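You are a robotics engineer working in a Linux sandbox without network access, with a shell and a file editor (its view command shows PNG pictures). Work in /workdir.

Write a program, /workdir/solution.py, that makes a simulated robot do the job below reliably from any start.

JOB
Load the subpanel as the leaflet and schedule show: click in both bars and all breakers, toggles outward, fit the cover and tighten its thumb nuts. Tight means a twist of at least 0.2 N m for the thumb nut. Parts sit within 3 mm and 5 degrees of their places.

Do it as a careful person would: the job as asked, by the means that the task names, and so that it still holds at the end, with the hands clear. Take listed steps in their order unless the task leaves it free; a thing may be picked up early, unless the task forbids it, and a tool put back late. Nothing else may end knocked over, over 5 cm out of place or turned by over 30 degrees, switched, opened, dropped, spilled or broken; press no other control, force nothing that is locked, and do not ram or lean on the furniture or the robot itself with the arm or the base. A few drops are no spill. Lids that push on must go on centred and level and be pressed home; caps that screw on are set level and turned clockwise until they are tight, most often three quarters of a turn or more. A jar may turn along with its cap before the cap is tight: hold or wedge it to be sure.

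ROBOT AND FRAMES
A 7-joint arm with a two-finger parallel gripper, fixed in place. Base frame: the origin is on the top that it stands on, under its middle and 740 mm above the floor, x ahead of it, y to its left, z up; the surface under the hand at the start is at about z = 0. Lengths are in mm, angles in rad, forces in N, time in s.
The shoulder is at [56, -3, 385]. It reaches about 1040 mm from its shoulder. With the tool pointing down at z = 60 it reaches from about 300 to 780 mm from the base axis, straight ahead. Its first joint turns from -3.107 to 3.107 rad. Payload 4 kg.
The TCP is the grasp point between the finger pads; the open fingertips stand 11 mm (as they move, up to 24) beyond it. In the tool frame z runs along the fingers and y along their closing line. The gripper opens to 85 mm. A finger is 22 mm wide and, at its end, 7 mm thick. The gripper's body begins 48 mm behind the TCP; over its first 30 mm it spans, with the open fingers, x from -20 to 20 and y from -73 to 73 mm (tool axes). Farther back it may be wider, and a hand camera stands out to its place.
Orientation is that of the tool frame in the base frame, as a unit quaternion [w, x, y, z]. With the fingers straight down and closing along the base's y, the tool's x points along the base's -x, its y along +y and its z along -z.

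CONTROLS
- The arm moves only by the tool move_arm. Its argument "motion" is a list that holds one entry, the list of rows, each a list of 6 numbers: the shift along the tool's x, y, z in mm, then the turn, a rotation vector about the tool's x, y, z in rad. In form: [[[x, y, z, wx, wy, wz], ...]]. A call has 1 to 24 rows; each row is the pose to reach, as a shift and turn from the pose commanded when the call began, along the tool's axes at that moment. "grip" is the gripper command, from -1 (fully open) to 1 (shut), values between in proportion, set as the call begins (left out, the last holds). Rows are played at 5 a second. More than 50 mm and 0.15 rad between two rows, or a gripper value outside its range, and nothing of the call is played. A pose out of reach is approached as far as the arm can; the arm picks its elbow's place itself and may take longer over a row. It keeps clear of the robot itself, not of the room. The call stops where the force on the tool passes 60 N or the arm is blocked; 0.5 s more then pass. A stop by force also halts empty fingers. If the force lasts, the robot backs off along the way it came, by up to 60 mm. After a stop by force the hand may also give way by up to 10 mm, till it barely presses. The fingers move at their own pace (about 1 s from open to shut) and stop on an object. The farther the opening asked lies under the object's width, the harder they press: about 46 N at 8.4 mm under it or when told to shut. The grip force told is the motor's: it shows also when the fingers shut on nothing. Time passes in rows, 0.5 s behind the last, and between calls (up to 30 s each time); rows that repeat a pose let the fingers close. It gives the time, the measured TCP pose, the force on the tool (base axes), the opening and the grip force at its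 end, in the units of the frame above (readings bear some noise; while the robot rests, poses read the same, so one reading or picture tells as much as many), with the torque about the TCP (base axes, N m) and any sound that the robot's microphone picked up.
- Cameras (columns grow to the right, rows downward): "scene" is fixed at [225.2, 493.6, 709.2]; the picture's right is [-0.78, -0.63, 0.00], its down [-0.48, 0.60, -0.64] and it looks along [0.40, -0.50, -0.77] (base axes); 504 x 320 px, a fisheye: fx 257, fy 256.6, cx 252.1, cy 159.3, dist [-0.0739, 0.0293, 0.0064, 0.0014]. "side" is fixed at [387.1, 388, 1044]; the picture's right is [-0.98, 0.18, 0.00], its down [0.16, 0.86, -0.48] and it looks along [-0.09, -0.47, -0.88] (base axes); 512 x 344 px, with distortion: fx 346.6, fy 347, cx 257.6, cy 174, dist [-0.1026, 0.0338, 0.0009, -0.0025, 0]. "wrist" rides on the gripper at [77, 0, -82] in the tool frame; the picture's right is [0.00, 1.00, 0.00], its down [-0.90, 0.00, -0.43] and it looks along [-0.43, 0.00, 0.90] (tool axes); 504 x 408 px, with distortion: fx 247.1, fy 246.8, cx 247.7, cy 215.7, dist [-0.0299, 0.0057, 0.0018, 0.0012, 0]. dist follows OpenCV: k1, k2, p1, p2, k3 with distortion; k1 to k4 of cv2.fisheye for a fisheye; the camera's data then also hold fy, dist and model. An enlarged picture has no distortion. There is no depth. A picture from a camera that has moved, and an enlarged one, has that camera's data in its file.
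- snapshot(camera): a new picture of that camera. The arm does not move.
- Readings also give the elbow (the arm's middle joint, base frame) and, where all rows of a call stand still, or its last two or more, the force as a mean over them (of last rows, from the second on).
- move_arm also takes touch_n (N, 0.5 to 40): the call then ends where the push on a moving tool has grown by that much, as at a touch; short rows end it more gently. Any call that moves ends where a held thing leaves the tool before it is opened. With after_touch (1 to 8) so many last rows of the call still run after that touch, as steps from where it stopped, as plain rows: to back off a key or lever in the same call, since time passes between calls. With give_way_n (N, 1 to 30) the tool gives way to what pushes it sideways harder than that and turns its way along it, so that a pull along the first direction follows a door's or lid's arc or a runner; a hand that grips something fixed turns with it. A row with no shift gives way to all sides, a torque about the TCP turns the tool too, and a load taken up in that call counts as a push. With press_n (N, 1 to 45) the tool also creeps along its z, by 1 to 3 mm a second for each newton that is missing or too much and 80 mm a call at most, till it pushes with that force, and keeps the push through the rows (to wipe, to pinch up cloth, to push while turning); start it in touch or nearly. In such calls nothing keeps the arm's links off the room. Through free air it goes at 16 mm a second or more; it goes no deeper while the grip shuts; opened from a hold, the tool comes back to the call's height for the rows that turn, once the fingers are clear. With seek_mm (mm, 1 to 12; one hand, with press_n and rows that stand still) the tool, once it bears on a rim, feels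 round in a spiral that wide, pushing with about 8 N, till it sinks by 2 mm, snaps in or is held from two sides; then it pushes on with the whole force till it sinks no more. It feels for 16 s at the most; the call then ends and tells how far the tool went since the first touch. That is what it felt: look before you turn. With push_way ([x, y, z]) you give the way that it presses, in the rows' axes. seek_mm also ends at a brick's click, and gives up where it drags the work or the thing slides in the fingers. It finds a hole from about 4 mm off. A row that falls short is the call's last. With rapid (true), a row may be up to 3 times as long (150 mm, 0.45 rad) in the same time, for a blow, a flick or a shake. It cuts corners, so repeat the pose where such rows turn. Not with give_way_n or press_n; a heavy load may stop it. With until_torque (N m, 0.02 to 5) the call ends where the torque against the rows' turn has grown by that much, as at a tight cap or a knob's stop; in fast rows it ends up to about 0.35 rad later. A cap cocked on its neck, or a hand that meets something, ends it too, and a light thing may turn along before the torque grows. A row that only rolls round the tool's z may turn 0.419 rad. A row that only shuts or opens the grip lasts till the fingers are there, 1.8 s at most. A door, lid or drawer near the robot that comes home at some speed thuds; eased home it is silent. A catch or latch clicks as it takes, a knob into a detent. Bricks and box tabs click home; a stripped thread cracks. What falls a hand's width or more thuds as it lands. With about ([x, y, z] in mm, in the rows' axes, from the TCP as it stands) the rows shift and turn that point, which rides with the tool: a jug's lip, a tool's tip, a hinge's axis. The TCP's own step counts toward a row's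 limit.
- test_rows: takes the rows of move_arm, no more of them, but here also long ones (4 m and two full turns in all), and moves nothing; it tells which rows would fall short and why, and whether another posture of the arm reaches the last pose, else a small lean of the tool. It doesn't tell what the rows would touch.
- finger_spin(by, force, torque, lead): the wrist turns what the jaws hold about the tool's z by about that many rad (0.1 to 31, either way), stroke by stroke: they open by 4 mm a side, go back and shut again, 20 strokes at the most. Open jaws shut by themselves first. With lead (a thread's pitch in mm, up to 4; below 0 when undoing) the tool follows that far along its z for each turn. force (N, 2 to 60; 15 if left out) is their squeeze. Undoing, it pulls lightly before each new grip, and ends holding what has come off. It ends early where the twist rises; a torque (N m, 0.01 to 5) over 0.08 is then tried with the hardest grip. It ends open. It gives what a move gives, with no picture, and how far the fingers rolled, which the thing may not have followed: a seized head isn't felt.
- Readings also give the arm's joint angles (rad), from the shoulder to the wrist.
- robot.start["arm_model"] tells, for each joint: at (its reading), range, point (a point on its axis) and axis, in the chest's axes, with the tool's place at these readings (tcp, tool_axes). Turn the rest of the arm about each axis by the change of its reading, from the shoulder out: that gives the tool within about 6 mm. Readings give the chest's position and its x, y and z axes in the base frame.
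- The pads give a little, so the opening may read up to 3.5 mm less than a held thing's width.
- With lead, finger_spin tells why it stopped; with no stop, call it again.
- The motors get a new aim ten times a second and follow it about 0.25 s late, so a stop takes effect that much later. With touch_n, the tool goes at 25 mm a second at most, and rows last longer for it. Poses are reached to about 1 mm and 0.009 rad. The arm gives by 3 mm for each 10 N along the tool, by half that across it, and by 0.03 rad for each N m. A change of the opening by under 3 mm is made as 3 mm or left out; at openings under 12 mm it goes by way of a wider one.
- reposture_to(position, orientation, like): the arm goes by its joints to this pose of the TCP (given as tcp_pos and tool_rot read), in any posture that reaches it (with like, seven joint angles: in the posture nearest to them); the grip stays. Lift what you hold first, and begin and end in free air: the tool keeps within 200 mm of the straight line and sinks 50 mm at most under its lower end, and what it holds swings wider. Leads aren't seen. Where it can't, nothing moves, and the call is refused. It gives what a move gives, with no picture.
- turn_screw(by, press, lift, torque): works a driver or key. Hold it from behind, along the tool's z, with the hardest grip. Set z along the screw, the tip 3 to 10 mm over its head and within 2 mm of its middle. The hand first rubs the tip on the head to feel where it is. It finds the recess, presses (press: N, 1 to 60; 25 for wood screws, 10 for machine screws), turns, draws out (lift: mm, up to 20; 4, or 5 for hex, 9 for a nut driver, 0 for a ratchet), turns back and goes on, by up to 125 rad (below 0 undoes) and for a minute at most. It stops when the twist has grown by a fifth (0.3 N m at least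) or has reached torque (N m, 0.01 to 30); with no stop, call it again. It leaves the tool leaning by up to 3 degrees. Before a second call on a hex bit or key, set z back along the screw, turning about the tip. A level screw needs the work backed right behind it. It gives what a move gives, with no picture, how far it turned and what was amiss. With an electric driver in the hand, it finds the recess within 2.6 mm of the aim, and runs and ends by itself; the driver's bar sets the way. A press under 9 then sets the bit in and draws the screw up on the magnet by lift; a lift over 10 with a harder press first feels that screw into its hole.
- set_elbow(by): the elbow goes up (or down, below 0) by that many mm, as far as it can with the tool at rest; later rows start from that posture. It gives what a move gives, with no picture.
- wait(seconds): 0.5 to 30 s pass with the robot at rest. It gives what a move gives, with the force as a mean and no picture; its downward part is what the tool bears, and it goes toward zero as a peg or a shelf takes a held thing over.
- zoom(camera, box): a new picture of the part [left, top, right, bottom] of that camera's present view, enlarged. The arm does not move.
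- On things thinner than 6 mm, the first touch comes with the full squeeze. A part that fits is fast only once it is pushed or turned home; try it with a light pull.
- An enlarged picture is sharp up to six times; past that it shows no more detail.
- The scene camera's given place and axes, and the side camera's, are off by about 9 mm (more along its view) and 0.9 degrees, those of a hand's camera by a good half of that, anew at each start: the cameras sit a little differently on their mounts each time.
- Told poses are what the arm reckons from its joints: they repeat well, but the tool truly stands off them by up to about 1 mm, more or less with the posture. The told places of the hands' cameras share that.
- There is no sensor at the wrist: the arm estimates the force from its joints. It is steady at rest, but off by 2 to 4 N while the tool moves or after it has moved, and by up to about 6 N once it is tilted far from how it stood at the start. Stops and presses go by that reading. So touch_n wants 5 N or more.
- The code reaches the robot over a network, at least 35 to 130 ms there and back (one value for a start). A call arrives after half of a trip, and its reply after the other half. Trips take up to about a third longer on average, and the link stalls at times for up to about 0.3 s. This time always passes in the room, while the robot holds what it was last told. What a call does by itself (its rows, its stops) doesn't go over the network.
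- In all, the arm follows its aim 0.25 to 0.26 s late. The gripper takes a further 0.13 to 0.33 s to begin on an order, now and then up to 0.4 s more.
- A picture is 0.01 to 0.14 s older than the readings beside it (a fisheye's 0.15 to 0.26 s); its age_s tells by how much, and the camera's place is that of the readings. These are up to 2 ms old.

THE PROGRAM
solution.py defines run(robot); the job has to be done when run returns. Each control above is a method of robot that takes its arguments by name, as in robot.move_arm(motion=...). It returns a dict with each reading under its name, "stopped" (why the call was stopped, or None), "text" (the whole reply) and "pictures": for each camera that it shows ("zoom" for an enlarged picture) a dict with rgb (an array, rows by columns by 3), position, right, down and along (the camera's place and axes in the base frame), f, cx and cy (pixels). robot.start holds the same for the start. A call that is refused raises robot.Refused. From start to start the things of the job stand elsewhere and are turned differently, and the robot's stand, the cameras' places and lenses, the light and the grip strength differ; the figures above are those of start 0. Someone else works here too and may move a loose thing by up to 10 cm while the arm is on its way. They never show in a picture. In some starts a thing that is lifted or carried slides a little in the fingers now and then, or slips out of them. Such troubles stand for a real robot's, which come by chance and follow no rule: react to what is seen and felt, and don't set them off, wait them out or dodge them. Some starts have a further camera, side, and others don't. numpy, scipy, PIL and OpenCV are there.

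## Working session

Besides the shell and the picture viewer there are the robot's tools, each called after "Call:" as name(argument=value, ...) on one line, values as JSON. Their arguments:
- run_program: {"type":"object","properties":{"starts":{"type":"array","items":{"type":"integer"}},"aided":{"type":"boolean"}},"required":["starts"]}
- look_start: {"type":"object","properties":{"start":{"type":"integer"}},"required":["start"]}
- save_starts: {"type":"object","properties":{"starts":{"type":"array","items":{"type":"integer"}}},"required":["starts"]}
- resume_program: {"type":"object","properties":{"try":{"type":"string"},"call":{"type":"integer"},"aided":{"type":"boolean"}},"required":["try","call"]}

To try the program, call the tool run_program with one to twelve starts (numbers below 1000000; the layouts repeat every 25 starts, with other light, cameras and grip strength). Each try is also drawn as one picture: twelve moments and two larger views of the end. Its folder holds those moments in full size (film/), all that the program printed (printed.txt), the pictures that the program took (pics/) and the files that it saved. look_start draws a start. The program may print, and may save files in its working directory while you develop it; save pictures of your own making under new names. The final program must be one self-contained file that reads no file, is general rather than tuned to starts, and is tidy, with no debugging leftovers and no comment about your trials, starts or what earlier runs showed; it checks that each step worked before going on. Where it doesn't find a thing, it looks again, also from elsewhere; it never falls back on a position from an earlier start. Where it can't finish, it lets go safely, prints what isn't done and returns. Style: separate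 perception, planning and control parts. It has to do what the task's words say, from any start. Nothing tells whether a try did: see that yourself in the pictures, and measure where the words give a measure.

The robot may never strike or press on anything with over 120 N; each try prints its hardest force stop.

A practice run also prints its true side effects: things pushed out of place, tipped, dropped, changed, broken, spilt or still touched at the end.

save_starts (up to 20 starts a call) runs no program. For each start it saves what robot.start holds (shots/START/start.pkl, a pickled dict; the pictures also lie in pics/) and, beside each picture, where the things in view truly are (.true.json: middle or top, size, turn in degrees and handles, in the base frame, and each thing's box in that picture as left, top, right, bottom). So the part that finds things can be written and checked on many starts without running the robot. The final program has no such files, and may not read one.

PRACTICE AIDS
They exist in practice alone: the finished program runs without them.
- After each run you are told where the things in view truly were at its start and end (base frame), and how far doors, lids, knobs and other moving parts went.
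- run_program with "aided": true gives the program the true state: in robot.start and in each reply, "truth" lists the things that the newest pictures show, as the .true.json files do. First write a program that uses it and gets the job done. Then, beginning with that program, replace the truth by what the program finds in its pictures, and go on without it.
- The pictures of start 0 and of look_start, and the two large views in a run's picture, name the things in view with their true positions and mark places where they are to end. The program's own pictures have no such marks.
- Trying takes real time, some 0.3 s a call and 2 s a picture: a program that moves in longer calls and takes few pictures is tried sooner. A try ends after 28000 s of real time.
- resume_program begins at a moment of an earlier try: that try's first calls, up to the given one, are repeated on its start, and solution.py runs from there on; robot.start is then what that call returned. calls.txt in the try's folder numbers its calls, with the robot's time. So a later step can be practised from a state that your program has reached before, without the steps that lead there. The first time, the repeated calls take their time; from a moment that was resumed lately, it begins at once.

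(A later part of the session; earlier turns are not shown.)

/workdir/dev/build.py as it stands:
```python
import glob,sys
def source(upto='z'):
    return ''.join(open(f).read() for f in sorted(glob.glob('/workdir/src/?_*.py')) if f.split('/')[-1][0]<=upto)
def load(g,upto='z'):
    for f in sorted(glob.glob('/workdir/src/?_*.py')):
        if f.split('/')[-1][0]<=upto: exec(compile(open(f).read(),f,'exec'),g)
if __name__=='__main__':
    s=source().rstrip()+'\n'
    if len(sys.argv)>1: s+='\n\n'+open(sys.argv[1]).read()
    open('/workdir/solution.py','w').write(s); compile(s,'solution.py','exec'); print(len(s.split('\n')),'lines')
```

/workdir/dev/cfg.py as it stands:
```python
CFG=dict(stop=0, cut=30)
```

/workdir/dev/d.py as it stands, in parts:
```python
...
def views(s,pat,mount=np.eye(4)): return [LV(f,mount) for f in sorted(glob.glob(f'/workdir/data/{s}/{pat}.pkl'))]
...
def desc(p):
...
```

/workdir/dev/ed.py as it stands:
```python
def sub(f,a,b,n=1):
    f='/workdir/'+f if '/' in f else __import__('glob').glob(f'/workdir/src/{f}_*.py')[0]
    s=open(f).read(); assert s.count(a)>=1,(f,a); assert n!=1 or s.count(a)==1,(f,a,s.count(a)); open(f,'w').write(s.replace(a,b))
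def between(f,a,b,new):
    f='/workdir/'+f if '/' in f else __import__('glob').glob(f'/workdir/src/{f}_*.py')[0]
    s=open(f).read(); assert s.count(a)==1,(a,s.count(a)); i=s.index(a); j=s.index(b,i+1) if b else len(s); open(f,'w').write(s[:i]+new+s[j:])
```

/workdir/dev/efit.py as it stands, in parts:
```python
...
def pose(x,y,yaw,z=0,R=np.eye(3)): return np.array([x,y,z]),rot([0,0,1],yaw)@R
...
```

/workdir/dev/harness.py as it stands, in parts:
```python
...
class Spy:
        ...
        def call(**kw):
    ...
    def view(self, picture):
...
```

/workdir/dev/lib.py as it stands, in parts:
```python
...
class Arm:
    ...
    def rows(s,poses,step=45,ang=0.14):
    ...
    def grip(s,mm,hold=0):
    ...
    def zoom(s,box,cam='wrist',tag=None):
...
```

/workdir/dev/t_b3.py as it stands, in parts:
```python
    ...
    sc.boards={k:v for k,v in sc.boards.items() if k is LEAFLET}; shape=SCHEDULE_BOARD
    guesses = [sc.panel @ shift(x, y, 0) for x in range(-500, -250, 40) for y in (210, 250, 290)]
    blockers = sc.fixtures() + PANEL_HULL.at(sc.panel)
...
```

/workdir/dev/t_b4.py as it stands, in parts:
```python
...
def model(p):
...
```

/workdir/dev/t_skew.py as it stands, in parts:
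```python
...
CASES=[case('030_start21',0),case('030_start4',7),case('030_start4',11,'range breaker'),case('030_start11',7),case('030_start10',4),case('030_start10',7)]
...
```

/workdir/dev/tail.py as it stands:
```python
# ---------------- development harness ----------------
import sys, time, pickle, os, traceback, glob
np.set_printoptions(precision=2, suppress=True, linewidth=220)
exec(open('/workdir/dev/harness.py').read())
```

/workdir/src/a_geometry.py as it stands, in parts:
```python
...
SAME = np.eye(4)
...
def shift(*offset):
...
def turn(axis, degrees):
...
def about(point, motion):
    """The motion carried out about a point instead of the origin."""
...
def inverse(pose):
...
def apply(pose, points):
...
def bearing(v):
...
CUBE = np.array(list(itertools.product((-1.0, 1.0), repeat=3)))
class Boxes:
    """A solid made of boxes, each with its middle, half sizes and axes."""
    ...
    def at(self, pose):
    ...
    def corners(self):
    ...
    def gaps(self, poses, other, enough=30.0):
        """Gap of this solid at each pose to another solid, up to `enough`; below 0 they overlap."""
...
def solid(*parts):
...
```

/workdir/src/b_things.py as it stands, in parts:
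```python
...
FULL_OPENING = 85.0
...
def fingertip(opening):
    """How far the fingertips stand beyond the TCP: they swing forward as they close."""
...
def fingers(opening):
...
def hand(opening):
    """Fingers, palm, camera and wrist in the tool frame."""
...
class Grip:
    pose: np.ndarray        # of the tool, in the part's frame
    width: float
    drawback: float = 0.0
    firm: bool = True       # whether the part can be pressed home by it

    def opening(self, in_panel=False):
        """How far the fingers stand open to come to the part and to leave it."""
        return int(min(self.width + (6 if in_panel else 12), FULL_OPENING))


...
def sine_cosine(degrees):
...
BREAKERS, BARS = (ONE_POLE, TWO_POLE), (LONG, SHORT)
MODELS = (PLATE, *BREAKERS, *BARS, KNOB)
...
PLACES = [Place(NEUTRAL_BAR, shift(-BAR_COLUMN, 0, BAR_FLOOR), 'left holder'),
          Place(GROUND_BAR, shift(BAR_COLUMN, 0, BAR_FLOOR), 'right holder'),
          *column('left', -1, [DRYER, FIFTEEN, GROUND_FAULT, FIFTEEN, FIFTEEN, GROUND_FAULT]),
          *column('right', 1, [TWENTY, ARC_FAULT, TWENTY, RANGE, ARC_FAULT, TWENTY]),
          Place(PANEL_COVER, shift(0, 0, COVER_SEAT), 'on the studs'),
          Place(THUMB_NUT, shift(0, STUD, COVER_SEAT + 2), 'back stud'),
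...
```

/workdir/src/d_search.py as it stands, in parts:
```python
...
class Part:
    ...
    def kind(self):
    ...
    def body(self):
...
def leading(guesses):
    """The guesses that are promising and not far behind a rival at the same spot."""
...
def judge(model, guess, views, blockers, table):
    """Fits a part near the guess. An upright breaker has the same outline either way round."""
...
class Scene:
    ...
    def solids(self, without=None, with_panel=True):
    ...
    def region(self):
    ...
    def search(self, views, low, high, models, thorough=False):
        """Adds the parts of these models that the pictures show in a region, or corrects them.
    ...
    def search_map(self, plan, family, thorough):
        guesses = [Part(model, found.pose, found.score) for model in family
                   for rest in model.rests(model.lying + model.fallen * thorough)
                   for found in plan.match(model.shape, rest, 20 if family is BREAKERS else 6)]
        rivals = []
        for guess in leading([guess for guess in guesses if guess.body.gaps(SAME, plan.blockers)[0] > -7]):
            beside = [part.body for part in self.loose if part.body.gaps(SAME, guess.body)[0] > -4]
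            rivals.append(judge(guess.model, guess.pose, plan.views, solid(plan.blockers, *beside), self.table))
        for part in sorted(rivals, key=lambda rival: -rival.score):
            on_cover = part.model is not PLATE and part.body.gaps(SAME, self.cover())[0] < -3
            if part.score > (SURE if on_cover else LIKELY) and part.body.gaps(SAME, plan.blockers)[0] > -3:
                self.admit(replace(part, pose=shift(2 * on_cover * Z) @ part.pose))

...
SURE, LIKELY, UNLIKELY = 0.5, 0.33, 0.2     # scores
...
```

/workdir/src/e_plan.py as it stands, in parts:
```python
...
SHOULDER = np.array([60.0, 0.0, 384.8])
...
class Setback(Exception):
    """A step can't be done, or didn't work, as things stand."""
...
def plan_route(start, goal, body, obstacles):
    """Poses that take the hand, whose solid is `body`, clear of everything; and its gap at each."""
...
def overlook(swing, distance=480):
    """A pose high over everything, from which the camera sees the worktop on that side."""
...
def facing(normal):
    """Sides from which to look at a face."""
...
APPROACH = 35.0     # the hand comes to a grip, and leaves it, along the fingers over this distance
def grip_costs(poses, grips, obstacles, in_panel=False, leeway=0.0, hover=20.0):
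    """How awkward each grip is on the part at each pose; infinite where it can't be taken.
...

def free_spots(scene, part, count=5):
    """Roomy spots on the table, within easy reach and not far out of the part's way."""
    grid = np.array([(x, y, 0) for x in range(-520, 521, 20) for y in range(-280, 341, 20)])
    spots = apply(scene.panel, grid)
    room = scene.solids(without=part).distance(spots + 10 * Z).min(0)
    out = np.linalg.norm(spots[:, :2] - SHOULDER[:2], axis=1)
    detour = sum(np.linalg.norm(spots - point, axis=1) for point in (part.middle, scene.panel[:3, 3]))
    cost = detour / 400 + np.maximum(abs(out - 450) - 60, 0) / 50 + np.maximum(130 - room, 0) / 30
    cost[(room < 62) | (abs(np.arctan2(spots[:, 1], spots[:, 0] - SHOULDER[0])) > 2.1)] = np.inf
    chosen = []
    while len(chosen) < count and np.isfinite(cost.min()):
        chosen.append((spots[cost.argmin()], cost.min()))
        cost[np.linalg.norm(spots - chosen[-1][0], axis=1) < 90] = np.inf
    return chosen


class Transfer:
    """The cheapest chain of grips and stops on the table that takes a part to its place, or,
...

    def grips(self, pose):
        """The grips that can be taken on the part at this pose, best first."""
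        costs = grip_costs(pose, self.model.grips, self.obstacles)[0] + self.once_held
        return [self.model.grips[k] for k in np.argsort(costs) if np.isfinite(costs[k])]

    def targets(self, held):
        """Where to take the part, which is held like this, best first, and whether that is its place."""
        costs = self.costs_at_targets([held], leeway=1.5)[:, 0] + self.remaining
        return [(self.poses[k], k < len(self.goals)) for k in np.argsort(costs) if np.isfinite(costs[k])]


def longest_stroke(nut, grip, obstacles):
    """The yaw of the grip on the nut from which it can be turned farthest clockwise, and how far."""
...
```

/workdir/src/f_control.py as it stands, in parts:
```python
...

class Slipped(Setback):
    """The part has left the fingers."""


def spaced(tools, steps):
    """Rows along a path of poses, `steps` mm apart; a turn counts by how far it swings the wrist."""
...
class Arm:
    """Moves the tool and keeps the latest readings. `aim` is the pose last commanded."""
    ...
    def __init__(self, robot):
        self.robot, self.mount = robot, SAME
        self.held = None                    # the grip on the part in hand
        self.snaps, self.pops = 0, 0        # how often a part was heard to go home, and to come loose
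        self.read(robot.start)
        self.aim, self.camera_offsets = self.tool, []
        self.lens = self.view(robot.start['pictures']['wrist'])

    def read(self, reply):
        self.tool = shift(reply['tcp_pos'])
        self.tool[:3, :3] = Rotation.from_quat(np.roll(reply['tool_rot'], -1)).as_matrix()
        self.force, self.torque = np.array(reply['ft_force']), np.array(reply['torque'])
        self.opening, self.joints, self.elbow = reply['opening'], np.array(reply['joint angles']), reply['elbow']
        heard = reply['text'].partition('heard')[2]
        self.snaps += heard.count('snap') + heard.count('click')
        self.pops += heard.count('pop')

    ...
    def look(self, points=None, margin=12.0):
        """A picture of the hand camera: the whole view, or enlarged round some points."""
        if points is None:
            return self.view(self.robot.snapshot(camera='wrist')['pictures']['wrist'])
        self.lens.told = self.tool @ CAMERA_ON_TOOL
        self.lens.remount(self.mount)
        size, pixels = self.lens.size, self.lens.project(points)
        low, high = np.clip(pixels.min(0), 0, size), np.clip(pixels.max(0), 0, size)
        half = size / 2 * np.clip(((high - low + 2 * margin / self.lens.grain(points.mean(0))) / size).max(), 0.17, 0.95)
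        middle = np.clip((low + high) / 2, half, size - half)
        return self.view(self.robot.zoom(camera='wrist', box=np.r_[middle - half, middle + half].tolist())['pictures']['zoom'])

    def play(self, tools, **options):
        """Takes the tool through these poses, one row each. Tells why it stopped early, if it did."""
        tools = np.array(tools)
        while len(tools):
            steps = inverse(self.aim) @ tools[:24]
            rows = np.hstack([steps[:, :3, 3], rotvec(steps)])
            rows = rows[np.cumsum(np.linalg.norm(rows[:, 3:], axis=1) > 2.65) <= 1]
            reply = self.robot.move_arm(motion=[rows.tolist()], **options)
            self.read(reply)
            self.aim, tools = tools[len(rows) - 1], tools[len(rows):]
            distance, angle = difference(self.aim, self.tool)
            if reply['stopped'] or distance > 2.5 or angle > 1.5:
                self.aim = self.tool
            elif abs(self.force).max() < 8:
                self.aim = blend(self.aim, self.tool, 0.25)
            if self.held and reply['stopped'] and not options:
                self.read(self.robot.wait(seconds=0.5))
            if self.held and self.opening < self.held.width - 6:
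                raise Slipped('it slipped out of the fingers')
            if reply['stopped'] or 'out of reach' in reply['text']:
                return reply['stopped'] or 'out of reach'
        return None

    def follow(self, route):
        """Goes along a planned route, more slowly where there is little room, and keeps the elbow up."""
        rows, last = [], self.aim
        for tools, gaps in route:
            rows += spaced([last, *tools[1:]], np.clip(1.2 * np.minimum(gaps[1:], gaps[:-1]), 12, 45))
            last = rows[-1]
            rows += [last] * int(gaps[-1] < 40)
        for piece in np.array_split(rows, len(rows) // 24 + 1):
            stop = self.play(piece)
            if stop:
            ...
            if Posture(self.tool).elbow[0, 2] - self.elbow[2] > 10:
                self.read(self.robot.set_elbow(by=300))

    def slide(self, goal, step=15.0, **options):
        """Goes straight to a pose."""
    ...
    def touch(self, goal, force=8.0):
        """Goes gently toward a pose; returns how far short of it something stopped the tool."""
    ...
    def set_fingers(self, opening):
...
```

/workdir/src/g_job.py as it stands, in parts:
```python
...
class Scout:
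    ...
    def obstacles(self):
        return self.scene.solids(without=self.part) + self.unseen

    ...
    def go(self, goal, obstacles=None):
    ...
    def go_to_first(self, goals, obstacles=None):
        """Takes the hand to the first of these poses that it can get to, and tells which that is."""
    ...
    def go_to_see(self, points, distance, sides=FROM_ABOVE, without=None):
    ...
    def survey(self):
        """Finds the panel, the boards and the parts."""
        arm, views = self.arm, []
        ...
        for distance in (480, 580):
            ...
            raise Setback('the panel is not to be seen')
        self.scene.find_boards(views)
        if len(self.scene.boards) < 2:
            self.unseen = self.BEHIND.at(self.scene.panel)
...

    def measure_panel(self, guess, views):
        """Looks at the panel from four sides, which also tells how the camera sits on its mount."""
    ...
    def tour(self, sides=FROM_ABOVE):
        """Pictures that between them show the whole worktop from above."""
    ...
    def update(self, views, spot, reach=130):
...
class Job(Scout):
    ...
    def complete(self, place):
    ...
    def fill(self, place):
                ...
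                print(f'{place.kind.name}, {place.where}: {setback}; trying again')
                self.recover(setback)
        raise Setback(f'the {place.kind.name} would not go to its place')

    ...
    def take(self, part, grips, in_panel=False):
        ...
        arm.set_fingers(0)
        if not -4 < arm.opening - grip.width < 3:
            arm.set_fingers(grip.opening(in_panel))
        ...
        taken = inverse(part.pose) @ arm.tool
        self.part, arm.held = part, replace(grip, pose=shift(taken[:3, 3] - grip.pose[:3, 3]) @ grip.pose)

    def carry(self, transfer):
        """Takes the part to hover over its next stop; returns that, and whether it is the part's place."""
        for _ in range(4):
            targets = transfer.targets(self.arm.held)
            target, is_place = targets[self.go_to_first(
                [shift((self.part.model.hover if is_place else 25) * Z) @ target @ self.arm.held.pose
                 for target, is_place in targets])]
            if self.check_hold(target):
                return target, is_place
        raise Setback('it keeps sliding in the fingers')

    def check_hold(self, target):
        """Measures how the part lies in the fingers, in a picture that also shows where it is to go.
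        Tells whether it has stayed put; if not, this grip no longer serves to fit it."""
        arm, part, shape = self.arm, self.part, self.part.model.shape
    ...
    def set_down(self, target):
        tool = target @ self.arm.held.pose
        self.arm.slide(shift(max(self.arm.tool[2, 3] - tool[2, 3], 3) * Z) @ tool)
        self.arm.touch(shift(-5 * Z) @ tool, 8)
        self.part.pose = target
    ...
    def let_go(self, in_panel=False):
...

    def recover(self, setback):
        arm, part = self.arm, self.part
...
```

```bash
cd /workdir; cat > /tmp/e.py <<'E'
exec(open('/workdir/dev/ed.py').read())
sub('b','''    firm: bool = True       # whether the part can be pressed home by it
''','''    firm: bool = True       # whether the part can be pressed home by it
    square: 'Grip' = None   # what a skewed grip becomes once the closing fingers have turned the part
''')
sub('e','''def free_spots(''','''def skewed(grip, pose):
    """Variants of a grip, with the hand a little askew, for a part that lies in a tight spot."""
    for (axis, angle), side in itertools.product(((X, 7), (X, 14), (Z, 16), (Z, 24)), (-1, 1)):
        skew = about((fingertip(grip.width) - 7) * Z, turn(axis, side * angle))
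        variant = Grip(grip.pose @ skew, round(grip.width + 22 * sine_cosine(angle)[0]), grip.drawback + angle / 20)
        tips = fingers(variant.opening()) + fingers(variant.width)
        rise = max(0, 1.5 - tips.at(pose @ variant.pose).corners()[:, 2].min())
        if rise < 5.5:
            raised = shift(rise * pose[2, :3])
            yield replace(variant, pose=raised @ variant.pose, square=replace(grip, pose=raised @ grip.pose, firm=False))


def free_spots(''')
between('e','''    def grips(self, pose):''','''    def targets(self, held):''','''    def grips(self, pose):
        """The grips that can be taken on the part at this pose, best first."""
        grips = list(self.model.grips)
        costs = grip_costs(pose, grips, self.obstacles)[0] + self.once_held
        if np.isfinite(costs).sum() < 3:
            by_stop = (self.costs + self.remaining[:, None])[len(self.goals):].min(0, initial=np.inf)
            variants = {variant: cost for grip, cost in zip(grips, by_stop) for variant in skewed(grip, pose)}
            grips += variants
            costs = np.r_[costs, grip_costs(pose, list(variants), self.obstacles)[0] + list(variants.values()) + 2]
        return [grips[k] for k in np.argsort(costs) if np.isfinite(costs[k])]

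''')
sub('g','''        if not -4 < arm.opening - grip.width < 3:''','''        held = grip.square or grip
        if not held.width - 4 < arm.opening < grip.width + 3:''')
sub('g','''replace(grip, pose=shift(taken[:3, 3] - grip.pose[:3, 3]) @ grip.pose)''','''replace(held, pose=shift(taken[:3, 3] - grip.pose[:3, 3]) @ held.pose)''')
# search
sub('d','''        rivals = []
        for guess in leading(''','''        rivals = {}
        for guess in leading(''')
sub('d','''            rivals.append(judge(guess.model, guess.pose, plan.views, solid(plan.blockers, *beside), self.table))
        for part in sorted(rivals, key=lambda rival: -rival.score):
''','''            part = judge(guess.model, guess.pose, plan.views, solid(plan.blockers, *beside), self.table)
            rivals[part] = np.clip(guess.score - LIKELY, 0, 0.17) * (family is BREAKERS)
        for part in sorted(rivals, key=lambda rival: -rival.score):
''')
sub('d','''if part.score > (SURE if on_cover else LIKELY) and part.body.gaps(SAME, plan.blockers)[0] > -3:''',
'''needed = SURE if on_cover else LIKELY - rivals[part]        # less where the plan speaks strongly for it
            if part.score > needed and part.body.gaps(SAME, plan.blockers)[0] > -3:''')
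sub('d',"for y in (210, 250, 290)]","for y in range(200, 321, 40)]")
between('g','''        self.scene.find_boards(views)
        if len(self.scene.boards) < 2:''','''    def measure_panel''','''        self.find_boards(views)
        views += self.tour()
        self.scene.find_boards(views)
        self.scene.search(views, *self.scene.region(), MODELS)

    def find_boards(self, views):
        """Finds the leaflet and the schedule in these pictures, or else in more, taken from their front."""
        panel = self.scene.panel
        self.scene.find_boards(views)
        self.unseen = self.BEHIND.at(panel)
        for x in (-350, 0, 350):
            if len(self.scene.boards) < 2:
                with suppress(Setback):
                    self.go_to_see(apply(panel, [x, 300, 120] + 80 * CUBE), 450, facing(-panel[:3, 1]))
                    views.append(self.arm.look())
                    self.scene.find_boards(views)
        self.unseen = Boxes()

''')
# safe endings
sub('f','''class Slipped(Setback):
    """The part has left the fingers."""


''','')
sub('f','''    def read(self, reply):
''','''    def call(self, control, **arguments):
        try:
            return getattr(self.robot, control)(**arguments)
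        except self.robot.Refused as refusal:
            raise Setback(f'{control} was refused: {refusal}') from refusal

    def read(self, reply):
''')
sub('f',"self.robot.snapshot(camera='wrist')","self.call('snapshot', camera='wrist')")
sub('f','''        return self.view(self.robot.zoom(camera='wrist', box=np.r_[middle - half, middle + half].tolist())['pictures']['zoom'])''',
'''        reply = self.call('zoom', camera='wrist', box=np.r_[middle - half, middle + half].tolist())
        return self.view(reply['pictures']['zoom'])''')
sub('f',"self.robot.move_arm(motion=[rows.tolist()], **options)","self.call('move_arm', motion=[rows.tolist()], **options)")
sub('f',"self.robot.wait(seconds=0.5)","self.call('wait', seconds=0.5)")
sub('f',"self.robot.set_elbow(by=300)","self.call('set_elbow', by=300)")
sub('f','''                raise Slipped('it slipped out of the fingers')''','''                self.held = None
                raise Setback('it slipped out of the fingers')''')
sub('g','''                self.recover(setback)
''','''                self.recover()
''')
sub('g','''        tool = target @ self.arm.held.pose
        self.arm.slide(shift(max(self.arm.tool[2, 3] - tool[2, 3], 3) * Z) @ tool)
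''','''        tool = target @ self.arm.held.pose
        self.arm.slide(shift(max(self.arm.tool[2, 3] - tool[2, 3], 3) * Z) @ tool)
''')
between('g','''    def carry(self, transfer):''','''    def check_hold''','''    def carry(self, transfer):
        """Takes the part to hover over its next stop; returns that, and whether it is the part's place."""
        for _ in range(4):
            target, is_place = self.hover(transfer)
            if self.check_hold(target):
                return target, is_place
        raise Setback('it keeps sliding in the fingers')

    def hover(self, transfer):
        targets = transfer.targets(self.arm.held)
        return targets[self.go_to_first([shift((self.part.model.hover if is_place else 25) * Z) @ target
                                         @ self.arm.held.pose for target, is_place in targets])]

''')
between('g','''    def recover(self, setback):''',None,'''    def recover(self):
        """Gets the hand free after a setback: a part in it is set aside, one that fell is looked for."""
        for step in (self.set_aside, self.set_aside, self.set_aside_by_touch, self.look_for_fallen):
            if self.part:
                with suppress(Setback):
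                    step()
        if self.arm.held:
            raise Setback('the hand cannot get rid of a part')
        self.part = None

    def set_aside(self):
        if self.arm.held:
            self.set_down(self.carry(Transfer(self.scene, self.part, None))[0])

    def set_aside_by_touch(self):
        if self.arm.held:
            self.arm.slide(shift(40 * Z) @ self.arm.aim)
            self.set_down(self.hover(Transfer(self.scene, self.part, None))[0])

    def look_for_fallen(self):
        if not self.arm.held:
            spot = self.arm.tool[:3, 3] * (X + Y)
            self.scene.loose.remove(self.part)
            self.part = None
            self.arm.set_fingers(self.arm.opening + 20)
            self.go_to_see(spot + 60 * CUBE * (X + Y) + 10 * Z, 330)
            self.arm.set_fingers(FULL_OPENING)
            self.update([self.arm.look()], spot, 250)

    def stand_clear(self):
        """Lowers onto whatever is below anything that is still in hand, and takes the hand up and away."""
        arm = self.arm
        if arm.held:
            with suppress(Setback):
                arm.touch(shift(-arm.tool[2, 3] * Z) @ arm.tool)
                self.let_go()
        try:
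            self.go(overlook(np.clip(bearing(arm.tool[:3, 3] - SHOULDER), -90, 90)))
        except Setback:
            arm.slide(shift(max(200 - arm.tool[2, 3], 0) * Z) @ arm.tool, 5.0, touch_n=15)


def run(robot):
    job, todo = Job(Arm(robot)), list(PLACES)
    try:
        job.survey()
        while todo:
            job.complete(todo[0])
            todo.pop(0)
    except Setback as setback:
        print(f'Stopped: {setback}. Not done:', '; '.join(f'{place.kind.name} ({place.where})' for place in todo))
    with suppress(Setback):
        job.stand_clear()
''')
sub('g','''        return self.scene.solids(without=self.part) + self.unseen''','''        known = self.scene and self.scene.panel is not None
        return self.scene.solids(without=self.part) + self.unseen if known else self.TALL''')
E
python /tmp/e.py; python dev/build.py; cat > dev/t_skew2.py <<'E'
from t_skew import *
from t_plan import chain
for (sc,p),k in zip(CASES,(0,7,11,7,4,7)):
    t=time.time(); tr=Transfer(sc,p,PLACES[k]); G=tr.grips(p.pose); print(desc(p),len(G),[(g.width,g.square is not None) for g in G[:3]],round(time.time()-t,1))
    g=G[0]; print(tr.targets(g.square or g)[0][1], len(tr.targets(g.square or g)))
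    try: r=plan_route(overlook(0),p.pose@g.pose@shift(-APPROACH*Z),hand(g.opening()),sc.solids()); print('route',len(r))
    except Setback as e: print(e)
    h=g.square or g; body=hand(int(h.width))+p.model.shape.body.at(inverse(h.pose))
    try: r=plan_route(shift(20*Z)@p.pose@g.pose,shift(25*Z)@tr.targets(h)[0][0]@h.pose,body,sc.solids(p)); print('route',len(r))
    except Setback as e: print(e)
E
python dev/t_skew2.py
```

```text
2007 lines
<neutral b [288 -52   7] -x s=0.56 g=1.4 scr=0.0> 33 [(21, True), (23, True), (23, True)] 2.5
False 37
route 1
route 3
<ground fa [480 241  12] -y s=0.52 g=1.4 mis=0.15/0.58> 8 [(51, True), (51, True), (48, True)] 1.1
False 55
route 1
route 3
<range bre [494 778  25] +y s=1.00 g=inf> 8 [(81, True), (49, True), (47, True)] 1.2
False 17
route 2
route 2
<ground fa [184 111  12] -y s=0.44 g=1.3 mis=0.12/0.41> 14 [(44, False), (47, True), (47, True)] 1.2
False 44
route 2
route 2
<ground fa [141 356  12] -y s=0.40 g=1.3 mis=0.21/0.37> 8 [(42, False), (42, False), (76, False)] 1.1
False 31
route 1
route 3
<ground fa [ 87 262  12] -y s=0.42 g=1.4 mis=0.23/0.54> 3 [(44, False), (44, False), (44, False)] 1.1
False 46
route 2
route 1
```

```bash
cd /workdir; echo "CFG=dict(cut=110)" > dev/cfg.py; python dev/build.py dev/tail.py; df -h /workdir | tail -1
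```

```text
2013 lines
/dev/vda        252G  2.9G   79G   4% /
```

Call:
run_program(starts=[29,35,36,46,49,2,3,5], aided=true)

```text
start 29: the program ran to its end; ended at 2163 s after 1196 calls; force stops 0; side effects: sub r3 is still touched; picture: runs/031_start29/film.png
truly, at the start (base frame, mm): subpanel middle [310.0, 250.0, 42.0], turned -90.0 degrees; panel cover middle [291.0, -103.0, 9.0], turned -89.0 degrees; neutral bar middle [496.0, -66.0, 7.0], turned 47.0 degrees; ground bar middle [526.0, -211.0, 7.0], turned 130.0 degrees; dryer breaker middle [209.0, 709.0, 25.0], turned -150.0 degrees; fifteen amp breaker middle [188.0, 618.0, 12.0], turned -156.0 degrees; ground fault breaker middle [270.0, 461.0, 12.0], turned 95.0 degrees; fifteen amp breaker middle [393.0, 721.0, 12.0], turned -60.0 degrees; fifteen amp breaker middle [316.0, 578.0, 12.0], turned -119.0 degrees; ground fault breaker middle [482.0, 242.0, 12.0], turned -68.0 degrees; twenty amp breaker middle [161.0, 501.0, 12.0], turned 146.0 degrees; arc fault breaker middle [472.0, 442.0, 12.0], turned -153.0 degrees; twenty amp breaker middle [490.0, 669.0, 12.0], turned -41.0 degrees; range breaker middle [494.0, 778.0, 25.0], turned -165.0 degrees; arc fault breaker middle [79.0, 377.0, 12.0], turned 54.0 degrees; twenty amp breaker middle [430.0, 551.0, 12.0], turned 14.0 degrees
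truly, at the end (base frame, mm): subpanel middle [310.0, 250.0, 42.0], turned -90.0 degrees; panel cover middle [291.0, -103.0, 9.0], turned -89.0 degrees; neutral bar middle [310.0, 363.0, 47.0], turned 90.0 degrees; ground bar middle [310.0, 137.0, 47.0], turned 91.0 degrees; dryer breaker middle [374.0, 292.0, 48.0], turned -89.0 degrees; fifteen amp breaker middle [285.0, 291.0, 48.0], turned -90.0 degrees; ground fault breaker middle [310.0, 292.0, 48.0], turned -90.0 degrees; fifteen amp breaker middle [336.0, 292.0, 48.0], turned -90.0 degrees; fifteen amp breaker middle [259.0, 291.0, 48.0], turned -90.0 degrees; ground fault breaker middle [234.0, 291.0, 48.0], turned -90.0 degrees; twenty amp breaker middle [336.0, 209.0, 48.0], turned -90.0 degrees; arc fault breaker middle [361.0, 209.0, 48.0], turned -90.0 degrees; twenty amp breaker middle [490.0, 669.0, 12.0], turned -41.0 degrees; range breaker middle [306.0, 446.0, 393.0], turned 162.0 degrees; arc fault breaker middle [79.0, 377.0, 12.0], turned 54.0 degrees; twenty amp breaker middle [387.0, 209.0, 48.0], turned -90.0 degrees
15 A breaker, left column, place 2: it is no longer where it was; trying again
15 A breaker, left column, place 2: the fingers met something; trying again
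ground fault breaker, left column, place 6: the fingers met something; trying again
ground fault breaker, left column, place 6: the fingers met something; trying again
ground fault breaker, left column, place 6: the fingers met something; trying again
ground fault breaker, left column, place 6: the hand cannot get there; trying again
20 A breaker, right column, place 3: it could not be turned the right way; trying again
20 A breaker, right column, place 3: it could not be turned the right way; trying again
20 A breaker, right column, place 3: it could not be turned the right way; trying again
range breaker, right column, place 4: it cannot be made out in the fingers; trying again
Stopped: no range breaker is to be seen. Not done: range breaker (right column, place 4); arc fault breaker (r
step 11 t=2163 real=2311

start 35: the program ran to its end; ended at 2074 s after 1181 calls; force stops 0; side effects: none; picture: runs/031_start35/film.png
truly, at the start (base frame, mm): subpanel middle [310.0, 150.0, 42.0], turned -90.0 degrees; panel cover middle [259.0, -209.0, 9.0], turned -97.0 degrees; neutral bar middle [490.0, 1.0, 9.0], turned 9.0 degrees; ground bar middle [538.0, -364.0, 7.0], turned -6.0 degrees; dryer breaker middle [405.0, 354.0, 25.0], turned 81.0 degrees; fifteen amp breaker middle [232.0, 596.0, 12.0], turned -89.0 degrees; ground fault breaker middle [92.0, 263.0, 12.0], turned -74.0 degrees; fifteen amp breaker middle [128.0, 635.0, 12.0], turned 126.0 degrees; fifteen amp breaker middle [92.0, 461.0, 12.0], turned 86.0 degrees; ground fault breaker middle [477.0, 232.0, 12.0], turned -133.0 degrees; twenty amp breaker middle [316.0, 636.0, 12.0], turned -53.0 degrees; arc fault breaker middle [140.0, 357.0, 12.0], turned -166.0 degrees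; twenty amp breaker middle [302.0, 490.0, 12.0], turned -87.0 degrees; range breaker middle [486.0, 660.0, 25.0], turned -174.0 degrees; arc fault breaker middle [201.0, 482.0, 12.0], turned 78.0 degrees; twenty amp breaker middle [290.0, 349.0, 12.0], turned -54.0 degrees
truly, at the end (base frame, mm): subpanel middle [310.0, 150.0, 42.0], turned -90.0 degrees; panel cover middle [311.0, 150.0, 75.0], turned -90.0 degrees; neutral bar middle [310.0, 263.0, 47.0], turned 90.0 degrees; ground bar middle [310.0, 37.0, 47.0], turned -90.0 degrees; dryer breaker middle [374.0, 191.0, 48.0], turned -90.0 degrees; fifteen amp breaker middle [285.0, 191.0, 48.0], turned -90.0 degrees; ground fault breaker middle [310.0, 191.0, 48.0], turned -90.0 degrees; fifteen amp breaker middle [336.0, 191.0, 48.0], turned -90.0 degrees; fifteen amp breaker middle [259.0, 191.0, 48.0], turned -90.0 degrees; ground fault breaker middle [234.0, 191.0, 48.0], turned -90.0 degrees; twenty amp breaker middle [336.0, 108.0, 48.0], turned -90.0 degrees; arc fault breaker middle [361.0, 108.0, 48.0], turned -90.0 degrees; twenty amp breaker middle [386.0, 108.0, 48.0], turned -90.0 degrees; range breaker middle [297.0, 108.0, 48.0], turned -90.0 degrees; arc fault breaker middle [259.0, 108.0, 48.0], turned -90.0 degrees; twenty amp breaker middle [234.0, 108.0, 48.0], turned -90.0 degrees
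ground fault breaker, left column, place 3: the fingers met something; trying again
ground fault breaker, left column, place 3: the fingers met something; trying again
range breaker, right column, place 4: it is no longer where it was; trying again
step 16 t=2074 real=2325

start 36: the program ran to its end; ended at 2065 s after 1172 calls; force stops 0; side effects: none; picture: runs/031_start36/film.png
truly, at the start (base frame, mm): subpanel middle [276.0, -207.0, 42.0], turned -135.0 degrees; panel cover middle [-36.0, -392.0, 9.0], turned -147.0 degrees; neutral bar middle [175.0, -499.0, 7.0], turned 124.0 degrees; ground bar middle [260.0, -666.0, 7.0], turned -18.0 degrees; dryer breaker middle [557.0, -29.0, 34.0], turned -132.0 degrees; fifteen amp breaker middle [672.0, -26.0, 12.0], turned 47.0 degrees; ground fault breaker middle [498.0, 13.0, 12.0], turned 48.0 degrees; fifteen amp breaker middle [493.0, -124.0, 12.0], turned 137.0 degrees; fifteen amp breaker middle [524.0, 162.0, 12.0], turned 3.0 degrees; ground fault breaker middle [183.0, 114.0, 12.0], turned -1.0 degrees; twenty amp breaker middle [373.0, 338.0, 12.0], turned 6.0 degrees; arc fault breaker middle [299.0, 110.0, 34.0], turned -140.0 degrees; twenty amp breaker middle [449.0, 241.0, 12.0], turned 160.0 degrees; range breaker middle [637.0, 103.0, 25.0], turned 33.0 degrees; arc fault breaker middle [353.0, 202.0, 12.0], turned 120.0 degrees; twenty amp breaker middle [366.0, -10.0, 12.0], turned 141.0 degrees
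truly, at the end (base frame, mm): subpanel middle [276.0, -208.0, 42.0], turned -135.0 degrees; panel cover middle [276.0, -208.0, 75.0], turned -136.0 degrees; neutral bar middle [357.0, -128.0, 47.0], turned -136.0 degrees; ground bar middle [195.0, -287.0, 47.0], turned -136.0 degrees; dryer breaker middle [350.0, -224.0, 48.0], turned -135.0 degrees; fifteen amp breaker middle [288.0, -160.0, 48.0], turned -135.0 degrees; ground fault breaker middle [306.0, -178.0, 48.0], turned -135.0 degrees; fifteen amp breaker middle [323.0, -197.0, 48.0], turned -136.0 degrees; fifteen amp breaker middle [270.0, -142.0, 48.0], turned -135.0 degrees; ground fault breaker middle [252.0, -124.0, 48.0], turned -136.0 degrees; twenty amp breaker middle [264.0, -255.0, 48.0], turned -135.0 degrees; arc fault breaker middle [211.0, -201.0, 48.0], turned -136.0 degrees; twenty amp breaker middle [193.0, -182.0, 48.0], turned -136.0 degrees; range breaker middle [238.0, -228.0, 48.0], turned -136.0 degrees; arc fault breaker middle [282.0, -273.0, 48.0], turned -136.0 degrees; twenty amp breaker middle [300.0, -291.0, 48.0], turned -136.0 degrees
15 A breaker, left column, place 2: it slipped out of the fingers; trying again
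ground fault breaker, left column, place 3: the fingers did not close on it as they should; trying again
15 A breaker, left column, place 5: it slipped out of the fingers; trying again
15 A breaker, left column, place 5: it slipped out of the fingers; trying again
20 A breaker, right column, place 1: it slipped out of the fingers; trying again
arc fault breaker, right column, place 2: it slipped out of the fingers; trying again
20 A breaker, right column, place 3: it slipped out of the fingers; trying again
20 A breaker, right column, place 3: it slipped out of the fingers; trying again
20 A breaker, right column, place 3: it slipped out of the fingers; trying again
arc fault breaker, right column, place 5: it slipped out of the fingers; trying again
Stopped: there is no room to turn the nut. Not done: thumb nut (front stud)
step 16 t=2065 real=2154

start 46: the program did not end by itself; ended at 325 s after 165 calls; force stops 0; side effects: none; picture: runs/031_start46/film.png
truly, at the start (base frame, mm): subpanel middle [310.0, 150.0, 42.0], turned -90.0 degrees; panel cover middle [236.0, -241.0, 9.0], turned 88.0 degrees; neutral bar middle [288.0, -52.0, 7.0], turned -80.0 degrees; ground bar middle [486.0, -209.0, 7.0], turned -15.0 degrees; dryer breaker middle [464.0, 510.0, 25.0], turned -15.0 degrees; fifteen amp breaker middle [74.0, 343.0, 12.0], turned -28.0 degrees; ground fault breaker middle [204.0, 364.0, 34.0], turned -97.0 degrees; fifteen amp breaker middle [231.0, 579.0, 12.0], turned 53.0 degrees; fifteen amp breaker middle [327.0, 592.0, 12.0], turned 32.0 degrees; ground fault breaker middle [477.0, 142.0, 12.0], turned -101.0 degrees; twenty amp breaker middle [110.0, 576.0, 12.0], turned 50.0 degrees; arc fault breaker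 middle [397.0, 428.0, 12.0], turned 37.0 degrees; twenty amp breaker middle [302.0, 467.0, 12.0], turned -71.0 degrees; range breaker middle [461.0, 648.0, 25.0], turned 171.0 degrees; arc fault breaker middle [270.0, 357.0, 34.0], turned -115.0 degrees; twenty amp breaker middle [403.0, 348.0, 12.0], turned -156.0 degrees
truly, at the end (base frame, mm): subpanel middle [310.0, 150.0, 42.0], turned -90.0 degrees; panel cover middle [236.0, -241.0, 9.0], turned 88.0 degrees; neutral bar middle [310.0, 263.0, 47.0], turned -90.0 degrees; ground bar middle [470.0, -130.0, 45.0], turned 0.0 degrees; dryer breaker middle [464.0, 510.0, 25.0], turned -15.0 degrees; fifteen amp breaker middle [74.0, 343.0, 12.0], turned -28.0 degrees; ground fault breaker middle [204.0, 364.0, 34.0], turned -97.0 degrees; fifteen amp breaker middle [231.0, 579.0, 12.0], turned 53.0 degrees; fifteen amp breaker middle [327.0, 592.0, 12.0], turned 32.0 degrees; ground fault breaker middle [477.0, 142.0, 12.0], turned -101.0 degrees; twenty amp breaker middle [110.0, 576.0, 12.0], turned 50.0 degrees; arc fault breaker middle [397.0, 428.0, 12.0], turned 37.0 degrees; twenty amp breaker middle [302.0, 467.0, 12.0], turned -71.0 degrees; range breaker middle [461.0, 648.0, 25.0], turned 171.0 degrees; arc fault breaker middle [270.0, 357.0, 34.0], turned -115.0 degrees; twenty amp breaker middle [403.0, 348.0, 12.0], turned -156.0 degrees

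start 49: the program ran to its end; ended at 2083 s after 1153 calls; force stops 0; side effects: none; picture: runs/031_start49/film.png
truly, at the start (base frame, mm): subpanel middle [275.0, 141.0, 42.0], turned -87.0 degrees; panel cover middle [234.0, -202.0, 9.0], turned -91.0 degrees; neutral bar middle [487.0, -148.0, 9.0], turned 8.0 degrees; ground bar middle [539.0, -273.0, 7.0], turned -120.0 degrees; dryer breaker middle [382.0, 390.0, 25.0], turned 96.0 degrees; fifteen amp breaker middle [289.0, 386.0, 12.0], turned -123.0 degrees; ground fault breaker middle [186.0, 383.0, 12.0], turned -141.0 degrees; fifteen amp breaker middle [307.0, 664.0, 12.0], turned 27.0 degrees; fifteen amp breaker middle [136.0, 648.0, 12.0], turned -176.0 degrees; ground fault breaker middle [510.0, 581.0, 12.0], turned -105.0 degrees; twenty amp breaker middle [267.0, 541.0, 12.0], turned -26.0 degrees; arc fault breaker middle [382.0, 505.0, 12.0], turned 111.0 degrees; twenty amp breaker middle [128.0, 574.0, 12.0], turned 12.0 degrees; range breaker middle [480.0, 367.0, 25.0], turned 6.0 degrees; arc fault breaker middle [60.0, 442.0, 12.0], turned -146.0 degrees; twenty amp breaker middle [481.0, 226.0, 12.0], turned 67.0 degrees
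truly, at the end (base frame, mm): subpanel middle [275.0, 142.0, 42.0], turned -88.0 degrees; panel cover middle [275.0, 143.0, 75.0], turned -88.0 degrees; neutral bar middle [270.0, 255.0, 47.0], turned 92.0 degrees; ground bar middle [279.0, 29.0, 47.0], turned 92.0 degrees; dryer breaker middle [337.0, 186.0, 48.0], turned -88.0 degrees; fifteen amp breaker middle [222.0, 182.0, 48.0], turned -88.0 degrees; ground fault breaker middle [273.0, 184.0, 48.0], turned -88.0 degrees; fifteen amp breaker middle [248.0, 183.0, 48.0], turned -88.0 degrees; fifteen amp breaker middle [299.0, 185.0, 48.0], turned -88.0 degrees; ground fault breaker middle [197.0, 181.0, 48.0], turned -88.0 degrees; twenty amp breaker middle [200.0, 98.0, 48.0], turned -88.0 degrees; arc fault breaker middle [226.0, 99.0, 48.0], turned -88.0 degrees; twenty amp breaker middle [353.0, 104.0, 48.0], turned -88.0 degrees; range breaker middle [264.0, 100.0, 48.0], turned -88.0 degrees; arc fault breaker middle [327.0, 103.0, 48.0], turned -88.0 degrees; twenty amp breaker middle [302.0, 102.0, 48.0], turned -88.0 degrees
arc fault breaker, right column, place 2: the fingers did not close on it as they should; trying again
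step 16 t=2083 real=2264

start 2: the program ran to its end; ended at 2017 s after 1182 calls; force stops 0; side effects: none; picture: runs/031_start2/film.png
truly, at the start (base frame, mm): subpanel middle [298.0, 144.0, 42.0], turned -90.0 degrees; panel cover middle [240.0, -202.0, 9.0], turned -90.0 degrees; neutral bar middle [422.0, -106.0, 7.0], turned -152.0 degrees; ground bar middle [655.0, -95.0, 7.0], turned 84.0 degrees; dryer breaker middle [474.0, 482.0, 34.0], turned -68.0 degrees; fifteen amp breaker middle [209.0, 475.0, 34.0], turned 69.0 degrees; ground fault breaker middle [144.0, 355.0, 12.0], turned 124.0 degrees; fifteen amp breaker middle [28.0, 397.0, 12.0], turned -43.0 degrees; fifteen amp breaker middle [91.0, 592.0, 12.0], turned 44.0 degrees; ground fault breaker middle [473.0, 587.0, 12.0], turned -84.0 degrees; twenty amp breaker middle [312.0, 452.0, 12.0], turned 11.0 degrees; arc fault breaker middle [294.0, 351.0, 12.0], turned -102.0 degrees; twenty amp breaker middle [378.0, 555.0, 12.0], turned -79.0 degrees; range breaker middle [408.0, 694.0, 25.0], turned -19.0 degrees; arc fault breaker middle [438.0, 360.0, 12.0], turned 149.0 degrees; twenty amp breaker middle [197.0, 616.0, 12.0], turned -33.0 degrees
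truly, at the end (base frame, mm): subpanel middle [299.0, 144.0, 42.0], turned -90.0 degrees; panel cover middle [299.0, 144.0, 75.0], turned -90.0 degrees; neutral bar middle [299.0, 257.0, 47.0], turned -90.0 degrees; ground bar middle [299.0, 31.0, 47.0], turned 90.0 degrees; dryer breaker middle [362.0, 186.0, 48.0], turned -90.0 degrees; fifteen amp breaker middle [324.0, 186.0, 48.0], turned -90.0 degrees; ground fault breaker middle [299.0, 186.0, 48.0], turned -90.0 degrees; fifteen amp breaker middle [273.0, 186.0, 48.0], turned -90.0 degrees; fifteen amp breaker middle [248.0, 186.0, 48.0], turned -90.0 degrees; ground fault breaker middle [223.0, 186.0, 48.0], turned -90.0 degrees; twenty amp breaker middle [324.0, 103.0, 48.0], turned -90.0 degrees; arc fault breaker middle [350.0, 103.0, 48.0], turned -90.0 degrees; twenty amp breaker middle [375.0, 103.0, 48.0], turned -90.0 degrees; range breaker middle [286.0, 103.0, 48.0], turned -90.0 degrees; arc fault breaker middle [248.0, 103.0, 48.0], turned -90.0 degrees; twenty amp breaker middle [223.0, 103.0, 48.0], turned -90.0 degrees
step 16 t=2017 real=2382

start 3: the program ran to its end; ended at 2262 s after 1346 calls; force stops 0; side effects: none; picture: runs/031_start3/film.png
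truly, at the start (base frame, mm): subpanel middle [293.0, 42.0, 42.0], turned -91.0 degrees; panel cover middle [259.0, -267.0, 9.0], turned -90.0 degrees; neutral bar middle [470.0, -32.0, 7.0], turned -8.0 degrees; ground bar middle [619.0, -334.0, 7.0], turned -51.0 degrees; dryer breaker middle [463.0, 319.0, 25.0], turned -169.0 degrees; fifteen amp breaker middle [472.0, 547.0, 12.0], turned 167.0 degrees; ground fault breaker middle [474.0, 236.0, 12.0], turned 15.0 degrees; fifteen amp breaker middle [393.0, 412.0, 12.0], turned -164.0 degrees; fifteen amp breaker middle [204.0, 461.0, 12.0], turned -178.0 degrees; ground fault breaker middle [385.0, 264.0, 34.0], turned -91.0 degrees; twenty amp breaker middle [121.0, 261.0, 12.0], turned 83.0 degrees; arc fault breaker middle [255.0, 578.0, 12.0], turned -145.0 degrees; twenty amp breaker middle [100.0, 449.0, 12.0], turned -67.0 degrees; range breaker middle [384.0, 513.0, 34.0], turned -81.0 degrees; arc fault breaker middle [293.0, 468.0, 12.0], turned 82.0 degrees; twenty amp breaker middle [298.0, 269.0, 12.0], turned 23.0 degrees
truly, at the end (base frame, mm): subpanel middle [306.0, 52.0, 42.0], turned -96.0 degrees; panel cover middle [307.0, 51.0, 75.0], turned -96.0 degrees; neutral bar middle [317.0, 165.0, 47.0], turned 84.0 degrees; ground bar middle [295.0, -60.0, 47.0], turned 84.0 degrees; dryer breaker middle [373.0, 88.0, 48.0], turned -96.0 degrees; fifteen amp breaker middle [335.0, 91.0, 48.0], turned -96.0 degrees; ground fault breaker middle [234.0, 101.0, 48.0], turned -96.0 degrees; fifteen amp breaker middle [285.0, 96.0, 48.0], turned -96.0 degrees; fifteen amp breaker middle [259.0, 99.0, 48.0], turned -95.0 degrees; ground fault breaker middle [310.0, 94.0, 48.0], turned -96.0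 degrees; twenty amp breaker middle [226.0, 18.0, 48.0], turned -96.0 degrees; arc fault breaker middle [251.0, 16.0, 48.0], turned -96.0 degrees; twenty amp breaker middle [378.0, 4.0, 48.0], turned -95.0 degrees; range breaker middle [289.0, 12.0, 48.0], turned -96.0 degrees; arc fault breaker middle [352.0, 6.0, 48.0], turned -96.0 degrees; twenty amp breaker middle [327.0, 9.0, 48.0], turned -95.0 degrees
neutral bar, left holder: it is no longer where it was; trying again
thumb nut, front stud: it does not go in; trying again
Stopped: move_arm was refused: row 1 steps farther than a row can; nothing moved. Not done: thumb nut (front s
step 16 t=2262 real=2505

start 5: the program ran to its end; ended at 2589 s after 1473 calls; force stops 0; side effects: none; picture: runs/031_start5/film.png
truly, at the start (base frame, mm): subpanel middle [310.0, 100.0, 42.0], turned -90.0 degrees; panel cover middle [207.0, -243.0, 9.0], turned -89.0 degrees; neutral bar middle [451.0, -183.0, 7.0], turned 170.0 degrees; ground bar middle [610.0, -174.0, 7.0], turned -121.0 degrees; dryer breaker middle [404.0, 422.0, 34.0], turned -93.0 degrees; fifteen amp breaker middle [196.0, 466.0, 12.0], turned -132.0 degrees; ground fault breaker middle [488.0, 466.0, 12.0], turned 89.0 degrees; fifteen amp breaker middle [102.0, 522.0, 12.0], turned 123.0 degrees; fifteen amp breaker middle [246.0, 314.0, 12.0], turned -35.0 degrees; ground fault breaker middle [496.0, 138.0, 12.0], turned 59.0 degrees; twenty amp breaker middle [495.0, 365.0, 12.0], turned -146.0 degrees; arc fault breaker middle [139.0, 324.0, 12.0], turned -89.0 degrees; twenty amp breaker middle [261.0, 643.0, 12.0], turned -103.0 degrees; range breaker middle [450.0, 568.0, 25.0], turned -95.0 degrees; arc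 fault breaker middle [301.0, 483.0, 12.0], turned 102.0 degrees; twenty amp breaker middle [322.0, 299.0, 12.0], turned -80.0 degrees
truly, at the end (base frame, mm): subpanel middle [348.0, 111.0, 42.0], turned -96.0 degrees; panel cover middle [348.0, 110.0, 75.0], turned -96.0 degrees; neutral bar middle [360.0, 223.0, 47.0], turned -96.0 degrees; ground bar middle [335.0, -2.0, 47.0], turned -96.0 degrees; dryer breaker middle [415.0, 145.0, 48.0], turned -96.0 degrees; fifteen amp breaker middle [302.0, 157.0, 48.0], turned -96.0 degrees; ground fault breaker middle [352.0, 152.0, 48.0], turned -96.0 degrees; fifteen amp breaker middle [377.0, 149.0, 48.0], turned -96.0 degrees; fifteen amp breaker middle [327.0, 155.0, 48.0], turned -96.0 degrees; ground fault breaker middle [276.0, 160.0, 48.0], turned -96.0 degrees; twenty amp breaker middle [419.0, 61.0, 48.0], turned -96.0 degrees; arc fault breaker middle [293.0, 75.0, 48.0], turned -96.0 degrees; twenty amp breaker middle [267.0, 77.0, 48.0], turned -96.0 degrees; range breaker middle [331.0, 71.0, 48.0], turned -97.0 degrees; arc fault breaker middle [394.0, 64.0, 48.0], turned -96.0 degrees; twenty amp breaker middle [368.0, 67.0, 48.0], turned -96.0 degrees
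ground bar, right holder: it does not go in; trying again
ground fault breaker, left column, place 3: it slipped out of the fingers; trying again
ground fault breaker, left column, place 6: it slipped out of the fingers; trying again
20 A breaker, right column, place 3: it is no longer where it was; trying again
20 A breaker, right column, place 3: it slipped out of the fingers; trying again
20 A breaker, right column, place 3: it slipped out of the fingers; trying again
range breaker, right column, place 4: it does not go in; trying again
arc fault breaker, right column, place 5: it slipped out of the fingers; trying again
20 A breaker, right column, place 6: it slipped out of the fingers; trying again
Stopped: move_arm was refused: row 1 steps farther than a row can; nothing moved. Not done: thumb nut (front s
step 16 t=2589 real=2995
```

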